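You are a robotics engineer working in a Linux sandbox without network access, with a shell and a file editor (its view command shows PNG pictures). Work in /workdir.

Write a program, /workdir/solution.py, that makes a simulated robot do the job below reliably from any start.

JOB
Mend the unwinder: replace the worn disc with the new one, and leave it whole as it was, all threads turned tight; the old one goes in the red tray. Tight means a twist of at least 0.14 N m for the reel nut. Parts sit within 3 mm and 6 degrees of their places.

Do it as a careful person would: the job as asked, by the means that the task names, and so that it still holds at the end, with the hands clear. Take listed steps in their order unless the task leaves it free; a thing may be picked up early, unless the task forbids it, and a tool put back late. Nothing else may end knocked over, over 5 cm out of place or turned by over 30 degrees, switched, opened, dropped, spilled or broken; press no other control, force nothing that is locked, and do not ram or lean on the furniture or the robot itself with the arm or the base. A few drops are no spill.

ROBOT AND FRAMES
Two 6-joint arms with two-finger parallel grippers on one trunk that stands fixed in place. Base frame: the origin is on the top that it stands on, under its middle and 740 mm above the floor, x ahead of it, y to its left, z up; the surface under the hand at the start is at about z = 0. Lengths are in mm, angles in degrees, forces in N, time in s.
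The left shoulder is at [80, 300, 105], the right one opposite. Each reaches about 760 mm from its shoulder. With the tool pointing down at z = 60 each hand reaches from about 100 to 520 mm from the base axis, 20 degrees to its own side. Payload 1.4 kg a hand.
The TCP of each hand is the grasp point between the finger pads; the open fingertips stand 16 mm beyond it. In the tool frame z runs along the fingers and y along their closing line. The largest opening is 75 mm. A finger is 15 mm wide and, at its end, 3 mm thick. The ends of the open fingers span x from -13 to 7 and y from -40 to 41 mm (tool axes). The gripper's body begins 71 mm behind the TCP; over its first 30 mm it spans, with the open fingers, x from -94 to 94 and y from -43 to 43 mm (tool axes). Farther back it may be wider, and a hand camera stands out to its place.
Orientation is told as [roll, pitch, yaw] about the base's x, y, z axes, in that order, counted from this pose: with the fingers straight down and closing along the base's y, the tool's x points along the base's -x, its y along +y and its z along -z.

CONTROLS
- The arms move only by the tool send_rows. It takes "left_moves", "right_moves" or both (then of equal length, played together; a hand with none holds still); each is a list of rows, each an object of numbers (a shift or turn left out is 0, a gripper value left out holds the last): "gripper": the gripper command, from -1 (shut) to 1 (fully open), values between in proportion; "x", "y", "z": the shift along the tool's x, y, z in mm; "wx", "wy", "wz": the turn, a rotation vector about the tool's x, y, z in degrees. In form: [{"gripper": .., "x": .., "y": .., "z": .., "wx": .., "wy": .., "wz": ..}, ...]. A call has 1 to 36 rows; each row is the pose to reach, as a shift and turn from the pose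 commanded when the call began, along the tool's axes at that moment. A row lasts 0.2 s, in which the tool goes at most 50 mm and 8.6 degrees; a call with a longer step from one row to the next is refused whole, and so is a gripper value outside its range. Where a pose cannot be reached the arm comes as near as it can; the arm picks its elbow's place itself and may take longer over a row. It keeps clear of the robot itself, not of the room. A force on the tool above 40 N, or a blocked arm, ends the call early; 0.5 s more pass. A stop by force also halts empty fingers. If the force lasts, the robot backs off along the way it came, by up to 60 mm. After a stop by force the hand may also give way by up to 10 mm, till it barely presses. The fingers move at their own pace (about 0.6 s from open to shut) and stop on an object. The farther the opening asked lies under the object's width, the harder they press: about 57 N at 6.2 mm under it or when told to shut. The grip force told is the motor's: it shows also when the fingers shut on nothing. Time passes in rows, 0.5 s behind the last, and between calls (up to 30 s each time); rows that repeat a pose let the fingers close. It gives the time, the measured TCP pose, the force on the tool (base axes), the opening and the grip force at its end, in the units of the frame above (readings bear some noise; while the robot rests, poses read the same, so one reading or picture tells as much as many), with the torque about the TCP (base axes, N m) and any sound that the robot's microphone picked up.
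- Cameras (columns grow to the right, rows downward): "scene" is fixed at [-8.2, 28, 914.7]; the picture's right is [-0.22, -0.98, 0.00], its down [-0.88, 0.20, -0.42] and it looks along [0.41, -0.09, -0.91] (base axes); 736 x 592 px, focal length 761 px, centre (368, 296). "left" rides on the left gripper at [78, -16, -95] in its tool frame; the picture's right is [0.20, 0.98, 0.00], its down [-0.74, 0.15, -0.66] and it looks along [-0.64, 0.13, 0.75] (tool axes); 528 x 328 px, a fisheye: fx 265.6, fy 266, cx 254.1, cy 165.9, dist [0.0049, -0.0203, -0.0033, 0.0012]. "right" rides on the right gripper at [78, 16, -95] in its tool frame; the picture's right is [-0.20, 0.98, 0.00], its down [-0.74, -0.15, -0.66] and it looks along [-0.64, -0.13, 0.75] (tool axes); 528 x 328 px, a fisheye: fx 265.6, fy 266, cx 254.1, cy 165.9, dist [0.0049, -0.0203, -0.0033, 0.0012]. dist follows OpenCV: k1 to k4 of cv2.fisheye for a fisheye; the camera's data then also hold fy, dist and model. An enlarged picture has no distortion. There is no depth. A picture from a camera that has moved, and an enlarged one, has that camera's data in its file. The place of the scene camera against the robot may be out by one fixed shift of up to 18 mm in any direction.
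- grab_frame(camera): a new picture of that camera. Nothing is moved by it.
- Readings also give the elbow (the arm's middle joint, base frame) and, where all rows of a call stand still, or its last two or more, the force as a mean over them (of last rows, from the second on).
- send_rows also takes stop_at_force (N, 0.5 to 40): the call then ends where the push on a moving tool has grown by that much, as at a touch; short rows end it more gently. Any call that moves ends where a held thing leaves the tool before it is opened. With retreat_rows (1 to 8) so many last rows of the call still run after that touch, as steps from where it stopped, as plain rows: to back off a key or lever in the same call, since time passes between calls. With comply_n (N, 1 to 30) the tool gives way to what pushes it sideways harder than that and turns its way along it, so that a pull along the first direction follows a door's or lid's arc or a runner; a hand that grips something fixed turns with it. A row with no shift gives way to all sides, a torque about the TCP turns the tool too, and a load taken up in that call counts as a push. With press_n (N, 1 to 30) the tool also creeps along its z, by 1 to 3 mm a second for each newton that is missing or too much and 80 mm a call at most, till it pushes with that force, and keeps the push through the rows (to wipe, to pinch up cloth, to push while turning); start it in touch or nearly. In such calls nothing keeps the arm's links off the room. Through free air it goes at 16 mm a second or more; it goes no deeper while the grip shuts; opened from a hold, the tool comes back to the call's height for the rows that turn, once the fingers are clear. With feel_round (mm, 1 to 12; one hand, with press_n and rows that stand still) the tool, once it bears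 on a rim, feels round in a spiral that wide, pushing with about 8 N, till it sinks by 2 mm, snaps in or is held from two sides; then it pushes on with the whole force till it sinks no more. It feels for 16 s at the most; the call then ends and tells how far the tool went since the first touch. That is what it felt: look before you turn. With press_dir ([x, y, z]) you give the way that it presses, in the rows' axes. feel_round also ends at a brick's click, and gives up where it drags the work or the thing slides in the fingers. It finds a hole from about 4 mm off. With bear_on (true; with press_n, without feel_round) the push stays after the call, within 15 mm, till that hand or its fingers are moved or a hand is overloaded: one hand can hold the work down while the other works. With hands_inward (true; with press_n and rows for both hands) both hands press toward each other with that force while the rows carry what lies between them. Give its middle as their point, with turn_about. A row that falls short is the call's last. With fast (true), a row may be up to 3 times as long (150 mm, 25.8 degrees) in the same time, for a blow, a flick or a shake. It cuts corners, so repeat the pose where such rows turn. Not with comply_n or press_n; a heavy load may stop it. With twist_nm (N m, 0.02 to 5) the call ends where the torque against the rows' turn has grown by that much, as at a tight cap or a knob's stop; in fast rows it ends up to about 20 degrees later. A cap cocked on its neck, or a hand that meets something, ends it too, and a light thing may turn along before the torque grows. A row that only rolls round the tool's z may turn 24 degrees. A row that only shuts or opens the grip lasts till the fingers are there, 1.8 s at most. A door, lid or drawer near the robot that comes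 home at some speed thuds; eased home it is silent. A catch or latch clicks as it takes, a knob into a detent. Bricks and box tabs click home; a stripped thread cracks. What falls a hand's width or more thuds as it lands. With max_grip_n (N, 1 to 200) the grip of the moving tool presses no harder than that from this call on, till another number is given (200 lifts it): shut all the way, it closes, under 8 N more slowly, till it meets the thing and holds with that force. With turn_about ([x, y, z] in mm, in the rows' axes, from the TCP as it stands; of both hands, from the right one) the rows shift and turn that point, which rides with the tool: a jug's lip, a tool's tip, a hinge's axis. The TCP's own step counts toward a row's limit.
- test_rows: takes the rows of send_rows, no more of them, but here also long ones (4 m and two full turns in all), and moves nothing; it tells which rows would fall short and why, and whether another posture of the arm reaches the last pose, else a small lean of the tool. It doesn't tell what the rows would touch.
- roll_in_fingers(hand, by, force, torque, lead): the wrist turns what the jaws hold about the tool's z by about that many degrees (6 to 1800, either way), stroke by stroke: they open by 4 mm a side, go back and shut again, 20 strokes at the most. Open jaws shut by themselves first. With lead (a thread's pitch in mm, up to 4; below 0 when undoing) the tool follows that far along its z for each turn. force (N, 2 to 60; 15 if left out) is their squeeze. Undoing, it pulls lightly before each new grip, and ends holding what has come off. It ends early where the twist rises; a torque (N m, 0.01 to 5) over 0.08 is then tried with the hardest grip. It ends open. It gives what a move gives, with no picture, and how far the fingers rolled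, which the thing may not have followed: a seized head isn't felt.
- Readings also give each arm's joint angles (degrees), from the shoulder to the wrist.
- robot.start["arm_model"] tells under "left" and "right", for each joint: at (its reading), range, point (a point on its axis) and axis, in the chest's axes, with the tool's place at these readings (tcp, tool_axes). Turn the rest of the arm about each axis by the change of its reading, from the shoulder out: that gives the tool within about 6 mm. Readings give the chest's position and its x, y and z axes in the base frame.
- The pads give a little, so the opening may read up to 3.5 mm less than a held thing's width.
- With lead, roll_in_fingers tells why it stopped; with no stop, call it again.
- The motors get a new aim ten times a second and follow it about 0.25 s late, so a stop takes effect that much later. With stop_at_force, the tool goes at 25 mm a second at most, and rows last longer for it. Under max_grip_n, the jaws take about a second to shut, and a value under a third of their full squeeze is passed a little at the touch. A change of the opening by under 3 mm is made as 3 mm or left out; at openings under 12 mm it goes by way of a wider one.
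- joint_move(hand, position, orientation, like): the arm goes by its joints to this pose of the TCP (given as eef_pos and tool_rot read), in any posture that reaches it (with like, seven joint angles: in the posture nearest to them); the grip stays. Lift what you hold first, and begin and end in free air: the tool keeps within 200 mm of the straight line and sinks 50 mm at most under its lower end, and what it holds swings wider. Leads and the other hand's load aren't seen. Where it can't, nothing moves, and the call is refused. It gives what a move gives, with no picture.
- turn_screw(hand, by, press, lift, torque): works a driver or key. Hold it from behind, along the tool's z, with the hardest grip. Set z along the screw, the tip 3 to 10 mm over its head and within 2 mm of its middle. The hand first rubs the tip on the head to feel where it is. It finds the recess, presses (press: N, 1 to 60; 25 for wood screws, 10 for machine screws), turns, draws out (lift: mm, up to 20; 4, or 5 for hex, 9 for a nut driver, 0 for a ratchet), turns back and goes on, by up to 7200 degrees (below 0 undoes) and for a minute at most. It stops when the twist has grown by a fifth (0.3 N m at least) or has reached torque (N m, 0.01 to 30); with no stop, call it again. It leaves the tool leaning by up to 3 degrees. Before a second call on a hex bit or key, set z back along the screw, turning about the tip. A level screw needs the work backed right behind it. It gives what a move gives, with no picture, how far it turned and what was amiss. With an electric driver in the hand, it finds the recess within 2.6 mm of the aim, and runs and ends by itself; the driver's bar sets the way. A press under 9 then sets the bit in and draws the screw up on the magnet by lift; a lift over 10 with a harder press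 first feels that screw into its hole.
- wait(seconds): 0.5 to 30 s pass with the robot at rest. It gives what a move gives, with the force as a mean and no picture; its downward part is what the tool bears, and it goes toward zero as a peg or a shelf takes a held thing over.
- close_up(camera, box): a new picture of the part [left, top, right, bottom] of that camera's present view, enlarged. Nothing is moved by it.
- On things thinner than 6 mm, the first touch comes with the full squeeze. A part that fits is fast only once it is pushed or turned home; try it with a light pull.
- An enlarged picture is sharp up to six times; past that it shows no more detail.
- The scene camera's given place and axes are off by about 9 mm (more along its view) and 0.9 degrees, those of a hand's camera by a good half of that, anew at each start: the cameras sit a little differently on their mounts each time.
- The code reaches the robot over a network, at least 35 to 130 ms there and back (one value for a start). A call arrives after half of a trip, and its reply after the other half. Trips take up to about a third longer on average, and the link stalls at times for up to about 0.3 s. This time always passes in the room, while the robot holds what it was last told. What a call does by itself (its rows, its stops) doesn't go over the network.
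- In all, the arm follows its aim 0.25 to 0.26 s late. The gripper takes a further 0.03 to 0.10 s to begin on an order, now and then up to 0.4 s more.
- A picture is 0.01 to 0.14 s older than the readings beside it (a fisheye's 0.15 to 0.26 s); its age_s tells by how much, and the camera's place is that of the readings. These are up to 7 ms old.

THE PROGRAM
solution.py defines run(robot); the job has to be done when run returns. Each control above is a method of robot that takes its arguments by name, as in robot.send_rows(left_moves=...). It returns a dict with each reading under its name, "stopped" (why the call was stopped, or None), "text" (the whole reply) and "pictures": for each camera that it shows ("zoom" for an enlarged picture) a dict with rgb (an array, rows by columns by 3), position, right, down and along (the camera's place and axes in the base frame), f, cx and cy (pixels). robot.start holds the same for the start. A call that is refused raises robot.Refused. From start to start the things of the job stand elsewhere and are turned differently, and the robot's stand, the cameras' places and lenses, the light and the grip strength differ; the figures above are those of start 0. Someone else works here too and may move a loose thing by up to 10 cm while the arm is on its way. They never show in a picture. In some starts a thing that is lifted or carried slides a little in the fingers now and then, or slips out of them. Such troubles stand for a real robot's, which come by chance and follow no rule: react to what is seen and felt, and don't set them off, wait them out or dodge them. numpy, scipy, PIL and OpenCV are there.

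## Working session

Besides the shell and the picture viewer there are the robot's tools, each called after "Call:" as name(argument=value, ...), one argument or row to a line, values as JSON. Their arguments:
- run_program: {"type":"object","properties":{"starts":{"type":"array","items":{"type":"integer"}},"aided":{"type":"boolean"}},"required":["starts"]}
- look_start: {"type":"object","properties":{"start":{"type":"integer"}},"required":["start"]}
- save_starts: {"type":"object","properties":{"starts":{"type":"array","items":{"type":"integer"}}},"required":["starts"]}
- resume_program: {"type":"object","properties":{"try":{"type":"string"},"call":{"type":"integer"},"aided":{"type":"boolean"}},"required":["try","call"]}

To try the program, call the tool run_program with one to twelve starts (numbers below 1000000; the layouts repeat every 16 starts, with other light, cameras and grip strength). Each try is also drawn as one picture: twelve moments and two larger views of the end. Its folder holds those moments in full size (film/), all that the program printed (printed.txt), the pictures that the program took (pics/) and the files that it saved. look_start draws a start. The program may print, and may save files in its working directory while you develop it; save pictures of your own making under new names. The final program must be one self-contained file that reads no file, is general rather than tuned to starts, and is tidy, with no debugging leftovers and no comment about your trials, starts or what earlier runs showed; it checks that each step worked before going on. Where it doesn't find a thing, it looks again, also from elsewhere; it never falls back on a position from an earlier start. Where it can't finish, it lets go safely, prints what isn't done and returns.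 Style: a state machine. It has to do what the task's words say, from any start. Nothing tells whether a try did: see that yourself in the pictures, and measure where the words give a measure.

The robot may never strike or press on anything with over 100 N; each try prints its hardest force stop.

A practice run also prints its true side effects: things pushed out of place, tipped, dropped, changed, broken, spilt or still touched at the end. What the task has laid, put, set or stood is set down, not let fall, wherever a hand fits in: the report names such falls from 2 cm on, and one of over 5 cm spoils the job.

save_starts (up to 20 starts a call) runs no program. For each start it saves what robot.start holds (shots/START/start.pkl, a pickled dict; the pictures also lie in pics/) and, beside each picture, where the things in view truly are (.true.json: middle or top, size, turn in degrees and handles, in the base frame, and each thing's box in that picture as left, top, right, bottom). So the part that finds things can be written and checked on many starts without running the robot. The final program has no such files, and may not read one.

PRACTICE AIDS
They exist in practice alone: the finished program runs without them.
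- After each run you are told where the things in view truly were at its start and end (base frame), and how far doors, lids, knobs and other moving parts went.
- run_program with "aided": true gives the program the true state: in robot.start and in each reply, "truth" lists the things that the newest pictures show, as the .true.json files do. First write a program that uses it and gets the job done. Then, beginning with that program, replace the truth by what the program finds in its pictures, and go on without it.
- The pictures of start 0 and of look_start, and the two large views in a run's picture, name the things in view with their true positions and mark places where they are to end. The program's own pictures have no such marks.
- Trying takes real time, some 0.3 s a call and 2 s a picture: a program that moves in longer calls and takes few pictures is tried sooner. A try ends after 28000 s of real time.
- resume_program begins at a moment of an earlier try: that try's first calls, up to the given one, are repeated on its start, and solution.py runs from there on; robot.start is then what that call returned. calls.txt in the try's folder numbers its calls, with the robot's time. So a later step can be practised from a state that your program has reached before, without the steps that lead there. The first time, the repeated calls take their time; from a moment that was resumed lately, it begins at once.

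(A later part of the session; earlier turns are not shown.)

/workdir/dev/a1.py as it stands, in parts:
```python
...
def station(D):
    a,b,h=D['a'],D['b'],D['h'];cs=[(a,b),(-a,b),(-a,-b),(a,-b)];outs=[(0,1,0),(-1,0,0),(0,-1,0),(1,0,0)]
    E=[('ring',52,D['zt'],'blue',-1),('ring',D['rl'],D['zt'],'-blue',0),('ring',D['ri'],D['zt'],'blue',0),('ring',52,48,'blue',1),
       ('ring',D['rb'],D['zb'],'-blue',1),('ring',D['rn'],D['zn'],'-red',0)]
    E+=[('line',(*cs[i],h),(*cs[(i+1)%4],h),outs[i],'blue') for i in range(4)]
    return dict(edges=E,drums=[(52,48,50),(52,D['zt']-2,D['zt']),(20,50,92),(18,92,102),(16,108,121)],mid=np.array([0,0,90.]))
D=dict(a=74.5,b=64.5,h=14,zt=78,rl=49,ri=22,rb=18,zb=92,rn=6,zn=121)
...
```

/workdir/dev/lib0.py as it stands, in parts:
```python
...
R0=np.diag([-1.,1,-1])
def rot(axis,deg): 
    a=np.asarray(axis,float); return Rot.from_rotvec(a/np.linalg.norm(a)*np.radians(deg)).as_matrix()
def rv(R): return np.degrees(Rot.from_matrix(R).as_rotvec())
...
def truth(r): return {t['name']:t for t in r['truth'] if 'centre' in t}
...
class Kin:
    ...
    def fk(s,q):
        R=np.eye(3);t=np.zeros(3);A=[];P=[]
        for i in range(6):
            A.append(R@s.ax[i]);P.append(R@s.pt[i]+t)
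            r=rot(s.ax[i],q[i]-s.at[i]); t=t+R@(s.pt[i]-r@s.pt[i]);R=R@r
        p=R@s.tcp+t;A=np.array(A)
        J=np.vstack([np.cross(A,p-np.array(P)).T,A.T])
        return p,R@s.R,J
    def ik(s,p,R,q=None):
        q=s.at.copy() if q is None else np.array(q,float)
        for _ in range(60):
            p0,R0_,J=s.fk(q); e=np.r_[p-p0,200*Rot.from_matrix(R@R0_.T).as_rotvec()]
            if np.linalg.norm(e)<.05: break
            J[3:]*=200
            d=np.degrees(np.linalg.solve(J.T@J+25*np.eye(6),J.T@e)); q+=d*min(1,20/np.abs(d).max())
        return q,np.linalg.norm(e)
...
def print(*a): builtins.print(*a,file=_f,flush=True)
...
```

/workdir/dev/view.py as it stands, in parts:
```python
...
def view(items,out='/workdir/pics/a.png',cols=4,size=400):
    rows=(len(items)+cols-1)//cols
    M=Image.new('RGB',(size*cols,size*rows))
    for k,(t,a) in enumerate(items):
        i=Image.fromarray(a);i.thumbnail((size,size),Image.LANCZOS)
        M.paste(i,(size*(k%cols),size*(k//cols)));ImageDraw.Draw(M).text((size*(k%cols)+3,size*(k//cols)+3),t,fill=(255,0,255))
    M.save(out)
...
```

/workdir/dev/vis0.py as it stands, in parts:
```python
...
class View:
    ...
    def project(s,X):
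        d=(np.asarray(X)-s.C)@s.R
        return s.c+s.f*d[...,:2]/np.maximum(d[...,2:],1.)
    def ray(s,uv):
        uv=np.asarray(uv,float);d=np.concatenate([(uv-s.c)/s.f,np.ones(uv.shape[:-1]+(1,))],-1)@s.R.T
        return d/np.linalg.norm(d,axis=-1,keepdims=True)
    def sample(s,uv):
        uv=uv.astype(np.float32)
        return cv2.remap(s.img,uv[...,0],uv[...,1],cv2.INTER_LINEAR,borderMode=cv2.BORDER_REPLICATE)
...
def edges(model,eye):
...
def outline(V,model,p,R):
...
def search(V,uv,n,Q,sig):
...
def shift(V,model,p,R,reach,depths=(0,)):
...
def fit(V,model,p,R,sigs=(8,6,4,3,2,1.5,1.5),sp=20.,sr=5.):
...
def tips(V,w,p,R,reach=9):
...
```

View /workdir/pics/a.png

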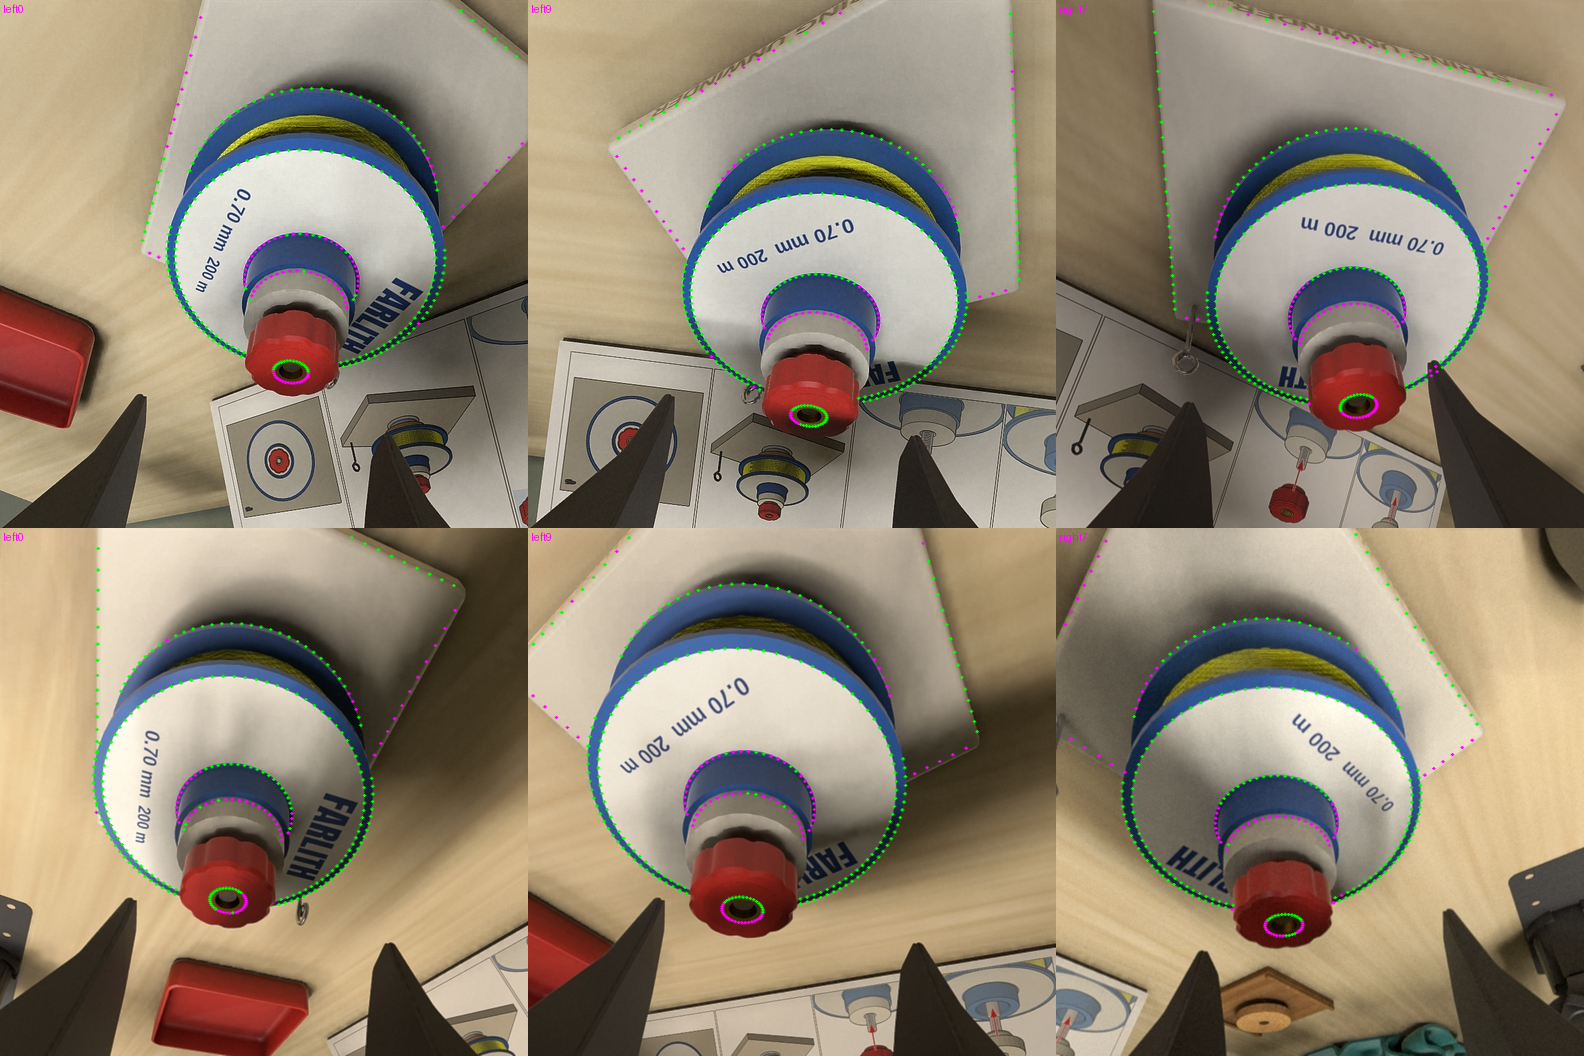

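```bash
cd /workdir; cat > dev/ba.py <<'EOF'
def bundle(obs,build,D,free,iters=5,sigs=(3,2,1.5)):
    """obs: list of [V,p,R,(key)]; refines D[free] with the poses marginalised"""
    for it in range(iters):
        A=np.eye(len(free))*.05;b=np.zeros(len(free));qs=[];rs=[]
        for o in obs:
            V=o[0];bl=(lambda d:build(d,o[3])) if len(o)>3 else build;m=bl(D);p,R,F=fit(V,m,o[1],o[2],sigs=sigs,sr=20);o[1],o[2]=p,R
            W,uv,n,Q,I=outline(V,m,p,R);e,w0=search(V,uv,n,Q,2.5 if it<2 else 1.5);w=w0/(1+(e/(2. if it<2 else .8))**2)**2
            d=(W-V.C)@V.R;g=np.c_[n,-np.sum(n*d[:,:2],1)/d[:,2]]*(V.f/d[:,2:])@V.R.T
            J=np.c_[g,np.cross(W-p,g)*np.pi/180];eye=R.T@(V.C-p);X=edges(m,eye)[0];Xl=(W-p)@R;Jd=[]
            for k in free:
                m2=bl({**D,k:D[k]+.001});X2,_,_,_,I2=edges(m2,eye)
                j=(np.linalg.norm(Xl[:,None]-X2[None],axis=2)+1e3*(I[:,None]!=I2[None])).argmin(1)
                Jd.append(np.clip(np.sum(((X2[j]-Xl)@R.T)*g,1)/.001,-50,50))
            Jd=np.array(Jd).T;Hi=np.linalg.inv(J.T@(J*w[:,None])+np.eye(6)*1e-3);B=Jd.T@(J*w[:,None])
            A+=Jd.T@(Jd*w[:,None])-B@Hi@B.T;b+=Jd.T@(w*e)-B@Hi@J.T@(w*e);qs.append(F['q']);rs.append(F['res'][F['ok']].std())
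        x=np.linalg.solve(A,b)
        for k,v in zip(free,x): D[k]+=v
    sd=np.sqrt(np.diag(np.linalg.inv(A)))*.3
    print({k:f'{D[k]:.2f}~{s:.2f}' for k,s in zip(free,sd)},'q',np.round([np.min(qs),np.mean(qs)],2),'rms',np.round(np.mean(rs),2))
EOF
cat > dev/a2.py <<'EOF'
__name__='x';exec(open('/workdir/dev/a1.py').read());exec(open('/workdir/dev/ba.py').read())
obs=[];meta=[]
for run in ('005_start10','005_start14'):
    L=pickle.load(open(f'/workdir/runs/{run}/log.pkl','rb'));off={}
    for side in ('left','right'):
        A=np.zeros((3,3));b=np.zeros(3);O=[]
        for e in L:
            if e['kind']=='pic' and e['tag'].startswith('fing') and e['side']==side:
                V=View(e['P'])
                for X,u in tips(V,e['w'],e['p'],e['R']):
                    d=e['R'].T@V.ray(u);N=np.eye(3)-np.outer(d,d);A+=N;b+=N@X;O.append((X,N))
                nom=e['R'].T@(V.C-e['p'])
        C=np.linalg.solve(A,b);off[side]=C-nom;print(run,side,'cam off',C-nom,'res',np.array([(N@(X-C))[1] for X,N in O]),np.array([(N@(X-C))[0] for X,N in O]))
    for e in L:
        if e['kind']=='pic' and e['tag'][:4] in('left','righ'):
            T=truth(e)['unwinder base'];p=np.array(T['centre'])*[1,1,0];R=rot([0,0,1],T['yaw']);V=View(e['P']);V.C=V.C+e['R']@off[e['side']];m=station(D)
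            p1=shift(V,m,p,R,70,(-12,-6,0,6,12));p2,R2,F=fit(V,m,p1,R);obs.append([V,p2,R2]);meta.append((e,p,R))
bundle(obs,station,D,list(D))
for (V,p2,R2),(e,p,R) in zip(obs,meta):
    u=p-[60,300 if e['side']=='left' else -300,0];u/=np.linalg.norm(u);B=np.array([u,np.cross([0,0,1],u),[0,0,1]])
    tp=p+R@R2.T@(e['p']-p2)
    print(e['tag'],'true-read (rad,tan,z)',B@(tp-e['p']),B@rv(R@R2.T))
EOF
python3 dev/a2.py
```

```text
005_start10 left cam off [ 5.88 -2.54  3.39] res [-0.8   0.94 -1.21  0.55 -0.08  0.38  0.23] [ 1.29  1.7  -8.45  1.61  1.3   1.46  1.1 ]
005_start10 right cam off [ 0.41  2.88 -6.31] res [-0.01  0.13  0.15 -0.01 -0.04 -0.14 -0.09] [ 0.07  0.28  0.01  0.11 -0.19 -0.08 -0.2 ]
005_start14 left cam off [ 0.23 -0.02  3.16] res [-0.02  0.2   0.13 -0.08  0.03 -0.18 -0.08] [ 0.07  0.25 -0.05  0.04 -0.08 -0.12 -0.1 ]
005_start14 right cam off [ 5.36 -0.94 -0.81] res [-0.34 -0.66 -0.12  0.37  0.14  0.3   0.31] [ 0.39 -1.08  0.21 -0.03  0.31  0.17  0.03]
{'a': '74.86~0.01', 'b': '65.08~0.01', 'h': '16.41~0.02', 'zt': '78.81~0.01', 'rl': '49.21~0.00', 'ri': '22.51~0.00', 'rb': '17.98~1.34', 'zb': '91.34~1.34', 'rn': '5.67~0.00', 'zn': '121.46~0.02'} q [0.9  0.95] rms 0.23
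left0 true-read (rad,tan,z) [-5.55 -5.79  0.21] [-2.67 -0.92  0.87]
left1 true-read (rad,tan,z) [-5.57 -5.63  0.64] [-2.69 -1.02  0.8 ]
left2 true-read (rad,tan,z) [-5.6  -6.06  0.27] [-2.65 -0.93  0.82]
left3 true-read (rad,tan,z) [-5.69 -5.93  0.1 ] [-2.65 -0.83  0.8 ]
left4 true-read (rad,tan,z) [-5.66 -5.95  0.08] [-2.69 -0.93  0.88]
left5 true-read (rad,tan,z) [-5.72 -5.54  0.23] [-2.72 -0.89  1.  ]
left6 true-read (rad,tan,z) [-5.42 -5.92  0.11] [-2.65 -0.91  0.8 ]
left7 true-read (rad,tan,z) [-5.7  -5.97  0.15] [-2.65 -0.91  0.8 ]
left8 true-read (rad,tan,z) [-5.47 -6.15  0.26] [-2.67 -0.93  0.72]
left9 true-read (rad,tan,z) [-3.73 -8.83 -0.09] [-2.54 -1.42  1.09]
left10 true-read (rad,tan,z) [-5.57 -2.71  0.52] [-2.56 -0.39  1.11]
left11 true-read (rad,tan,z) [-5.54 -5.47 -0.08] [-2.67 -0.88  0.9 ]
left12 true-read (rad,tan,z) [-6.17 -6.45  0.17] [-2.59 -0.89  0.24]
right0 true-read (rad,tan,z) [-10.01 -15.62  -5.18] [-0.49  4.44  1.52]
right1 true-read (rad,tan,z) [-10.18 -16.55  -5.05] [-0.68  4.4   1.48]
right2 true-read (rad,tan,z) [-10.09 -15.86  -5.22] [-0.44  4.4   1.46]
right3 true-read (rad,tan,z) [ -9.84 -15.03  -5.01] [-0.23  4.37  1.4 ]
right4 true-read (rad,tan,z) [-10.11 -15.66  -5.  ] [-0.47  4.43  1.53]
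right5 true-read (rad,tan,z) [-10.1  -15.81  -5.29] [-0.39  4.38  1.49]
right6 true-read (rad,tan,z) [ -9.94 -15.41  -4.92] [-0.52  4.38  1.53]
right7 true-read (rad,tan,z) [-10.07 -15.11  -5.47] [-0.49  4.39  1.62]
right8 true-read (rad,tan,z) [-10.25 -15.47  -4.7 ] [-0.49  4.41  1.51]
right9 true-read (rad,tan,z) [ -9.56 -15.81  -4.26] [-0.24  3.97  1.41]
right10 true-read (rad,tan,z) [-10.37 -15.59  -4.4 ] [-0.49  4.78  1.49]
right11 true-read (rad,tan,z) [-10.02 -15.7   -5.39] [-0.48  4.38  1.52]
right12 true-read (rad,tan,z) [ -9.62 -15.19  -8.17] [-0.6   4.43  1.55]
left0 true-read (rad,tan,z) [-8.63 11.3  -4.43] [1.79 4.21 0.15]
left1 true-read (rad,tan,z) [-8.99 10.17 -4.23] [1.62 4.27 0.22]
left2 true-read (rad,tan,z) [-8.74 11.29 -4.29] [1.8  4.23 0.16]
left3 true-read (rad,tan,z) [-8.62 12.27 -4.51] [1.96 4.1  0.2 ]
left4 true-read (rad,tan,z) [-8.98 11.12 -4.48] [1.82 4.23 0.09]
left5 true-read (rad,tan,z) [-8.79 11.24 -4.21] [1.75 4.2  0.03]
left6 true-read (rad,tan,z) [-8.77 11.1  -4.34] [1.85 4.17 0.16]
left7 true-read (rad,tan,z) [-9.03 11.19 -4.63] [1.82 4.21 0.25]
left8 true-read (rad,tan,z) [-8.88 10.85 -4.41] [1.79 4.23 0.07]
left9 true-read (rad,tan,z) [-8.48 10.91 -3.57] [ 1.42  3.65 -0.71]
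left10 true-read (rad,tan,z) [-9.19 12.6  -4.34] [ 2.46  4.33 -0.09]
left11 true-read (rad,tan,z) [-8.98 11.14 -4.64] [1.79 4.19 0.24]
left12 true-read (rad,tan,z) [-8.87 11.42 -6.18] [1.7  4.19 0.2 ]
right0 true-read (rad,tan,z) [ 0.59 11.15  0.12] [ 1.11 -1.68  0.36]
right1 true-read (rad,tan,z) [ 0.34 10.91 -0.17] [ 1.21 -1.63  0.08]
right2 true-read (rad,tan,z) [ 0.6  11.07  0.15] [ 1.11 -1.65  0.29]
right3 true-read (rad,tan,z) [ 0.7  10.65  0.29] [ 1.02 -1.73 -0.79]
right4 true-read (rad,tan,z) [ 0.74 10.84  0.28] [ 1.12 -1.7   0.41]
right5 true-read (rad,tan,z) [ 0.6  10.33  0.34] [ 1.15 -1.68  0.09]
right6 true-read (rad,tan,z) [ 0.8  10.91  0.23] [ 1.09 -1.65  0.23]
right7 true-read (rad,tan,z) [ 0.36 10.71 -0.04] [ 1.15 -1.65  0.31]
right8 true-read (rad,tan,z) [ 0.65 10.27  0.26] [ 1.2  -1.66 -0.02]
right9 true-read (rad,tan,z) [0.57 8.51 0.05] [ 1.16 -1.42 -0.84]
right10 true-read (rad,tan,z) [ 1.63 12.11 -0.56] [ 0.98 -1.88 -0.42]
right11 true-read (rad,tan,z) [ 0.27 10.59  0.  ] [ 1.13 -1.65  0.23]
right12 true-read (rad,tan,z) [-0.08 11.06  0.9 ] [ 1.13 -1.64  0.5 ]
```

```bash
cd /workdir; cat > dev/a3.py <<'EOF'
import io,contextlib
with contextlib.redirect_stdout(io.StringIO()): exec(open('/workdir/dev/a2.py').read())
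from scipy.optimize import least_squares
for g in range(4):
    O=list(zip(obs,meta))[13*g:13*g+13];side=O[0][1][0]['side']
    K=Kin(pickle.load(open(f'/workdir/shots/{(10,14)[g//2]}/start.pkl','rb')),side)
    data=[(K.ik(e['p'],e['R'],e['q'][[0,1,3,4,5,6]])[0],p+R@R2.T@(e['p']-p2),R@R2.T@e['R']) for (V,p2,R2),(e,p,R) in O]
    print('ik-read',np.abs(np.array([d[0]-m[0]['q'][[0,1,3,4,5,6]] for d,(o,m) in zip(data,O)])).max(0))
    for use in (range(13),[0]):
      def res(x,use=use):
        r=[]
        for i in use:
            q,tp,tR=data[i];p,R,_=K.fk(q+x[:6]);r+=[(p+R@x[9:12]+x[12:15]-tp)/.2,rv(R@Rot.from_rotvec(np.radians(x[6:9])).as_matrix()@tR.T)/[.06,.06,.2]]
        return np.concatenate(r+[x[:6]/2,x[6:9]/.4,x[9:12]/1,x[12:15]/.5])
      s=least_squares(res,np.zeros(15));r=res(s.x,range(13))[:78].reshape(13,6)*[.2,.2,.2,.06,.06,.2]
      print(side,len(use),s.x,'\n    rms',np.sqrt((r**2).mean(0)),'max',np.abs(r).max(0))
EOF
python3 dev/a3.py
```

```text
ik-read [0.08 0.1  0.17 0.1  0.06 0.11]
left 13 [-0.18 -0.96  1.36 -1.27 -1.94  1.49  0.35 -0.06 -0.03  4.24 -0.23 -1.62 -0.61  0.54 -0.14] 
    rms [0.24 0.16 0.25 0.04 0.04 0.1 ] max [0.54 0.29 0.63 0.1  0.09 0.22]
left 1 [-0.26 -1.87  2.48 -1.24 -2.21  1.43  0.09 -0.3  -0.06  0.4  -0.    0.14 -0.06  0.06 -0.07] 
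    rms [0.87 0.91 0.31 0.11 0.04 0.1 ] max [2.47 2.87 0.8  0.28 0.09 0.27]
ik-read [0.07 0.1  0.15 0.1  0.09 0.09]
right 13 [-2.01  1.61 -1.13  3.9   0.09 -3.15 -0.63 -0.   -0.33 -0.    1.63 -1.53  2.03  0.7   0.26] 
    rms [0.26 0.37 0.53 0.06 0.08 0.08] max [0.4  0.77 1.36 0.18 0.26 0.17]
right 1 [-2.05  1.58 -1.36  3.83 -0.4  -3.43 -0.13  0.38 -0.11 -0.38 -0.22 -0.26  0.09  0.02  0.09] 
    rms [0.44 0.69 0.59 0.1  0.18 0.07] max [1.3  1.75 1.63 0.25 0.46 0.16]
ik-read [0.08 0.07 0.11 0.1  0.09 0.07]
left 13 [-0.75  1.13 -0.37  2.45  2.38 -1.01  0.87  0.95  0.18  1.21 -1.13 -1.09  0.9  -0.46  0.04] 
    rms [0.28 0.25 0.18 0.03 0.05 0.2 ] max [0.49 0.6  0.36 0.07 0.15 0.64]
left 1 [-1.1   1.65 -1.08  3.35  1.44 -1.41 -0.    0.26  0.04 -0.23  0.1  -0.22  0.04 -0.03  0.07] 
    rms [0.5  0.61 0.21 0.29 0.15 0.23] max [1.49 1.56 0.49 0.81 0.51 0.77]
ik-read [0.1  0.1  0.13 0.1  0.06 0.09]
right 13 [ 1.25 -0.56  0.99 -1.92 -0.78  1.45  0.16 -0.21  0.06  2.05 -0.01 -1.68 -0.59 -0.51  0.03] 
    rms [0.25 0.17 0.25 0.03 0.05 0.4 ] max [0.47 0.28 0.58 0.07 0.14 0.85]
right 1 [ 1.43 -1.2   1.41 -1.72 -0.68  1.33  0.02 -0.19  0.04  0.21  0.11  0.13 -0.04 -0.03 -0.05] 
    rms [0.78 0.31 0.3  0.03 0.05 0.53] max [2.34 0.64 0.66 0.08 0.11 1.17]
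```

```bash
cd /workdir; cat > dev/a4.py <<'EOF'
__name__='x';exec(open('/workdir/dev/a1.py').read())
for run,s in (('004_start0',0),('004_start9',9)):
    K=Kin(pickle.load(open(f'/workdir/shots/{s}/start.pkl','rb')),'left');E=[];T=[]
    for e in pickle.load(open(f'/workdir/runs/{run}/log.pkl','rb'))[2:14:2]:
        r=e['r'];q=K.ik(np.array(r['left_eef_pos']),Rot.from_euler('xyz',r['left_tool_rot'],degrees=True).as_matrix()@R0)[0];qc=K.ik(e['cp'],e['cR'],q)[0]
        J=K.fk(q)[2];T.append(J.T@np.r_[np.array(r['left_wrist_force'])/1000,r['left_moment']]);E.append(np.radians(q-qc))
    E=np.array(E);T=np.array(T);E-=E.mean(0);T-=T.mean(0);print('kp',(E*T).sum(0)/(E*E).sum(0),'tau',T.std(0))
D.update(a=75,b=65,h=16.4,zt=78.8,rl=49.2,ri=22.5,zb=91.3,rn=5.67,zn=121.46)
L=[e for e in pickle.load(open('/workdir/runs/003_start0/log.pkl','rb')) if e['kind']=='pic']
e=[e for e in L if e['tag']=='bz'][0];T=truth(e)['unwinder base'];p=np.array(T['centre'])*[1,1,0];R=rot([0,0,1],T['yaw']);V=View(e['P']);m=station(D)
p,R,F=fit(V,m,shift(V,m,p,R,70,(-12,-6,0,6,12)),R)
V=View([e for e in L if e['tag']=='cz'][0]['P']);p,R,F=fit(V,m,shift(V,m,p,R,30),R);print(F['q'])
def rect(V,p,R,z,half=20,n=500):
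    g=(np.mgrid[:n,:n][::-1].transpose(1,2,0)-n/2)*2*half/n
    im=V.sample(V.project(np.dstack([g,np.full((n,n),z)])@R.T+p)).astype(np.uint8)
    for r in (4,5.67,14,15,16): cv2.circle(im,(n//2,n//2),int(r*n/2/half),(0,255,0),1)
    return im
a=rect(V,p,R,121.46)
import json;from PIL import Image
P=json.load(open('/workdir/runs/002_start0/pics/005_zoom.json'));P['rgb']=np.array(Image.open('/workdir/runs/002_start0/z4.png'));V=View(P)
p=np.array(T['centre'])*[1,1,0];R=rot([0,0,1],T['yaw']);p,R,F=fit(V,m,shift(V,m,p,R,70),R);print(F['q'],p)
view([('hand',a),('scene',rect(V,p,R,121.46))],cols=2,size=500)
EOF
python3 dev/a4.py
```

```text
kp [ 24.38 -27.03  61.81 -46.12 -13.26   8.61] tau [0.26 0.35 0.97 0.57 0.15 0.08]
kp [ 17.   -21.26  64.36 -59.05  -3.82   5.74] tau [0.18 0.31 1.11 0.74 0.1  0.07]
0.9830508474576272
0.16666666666666666 [368.63  56.39 -10.97]
```

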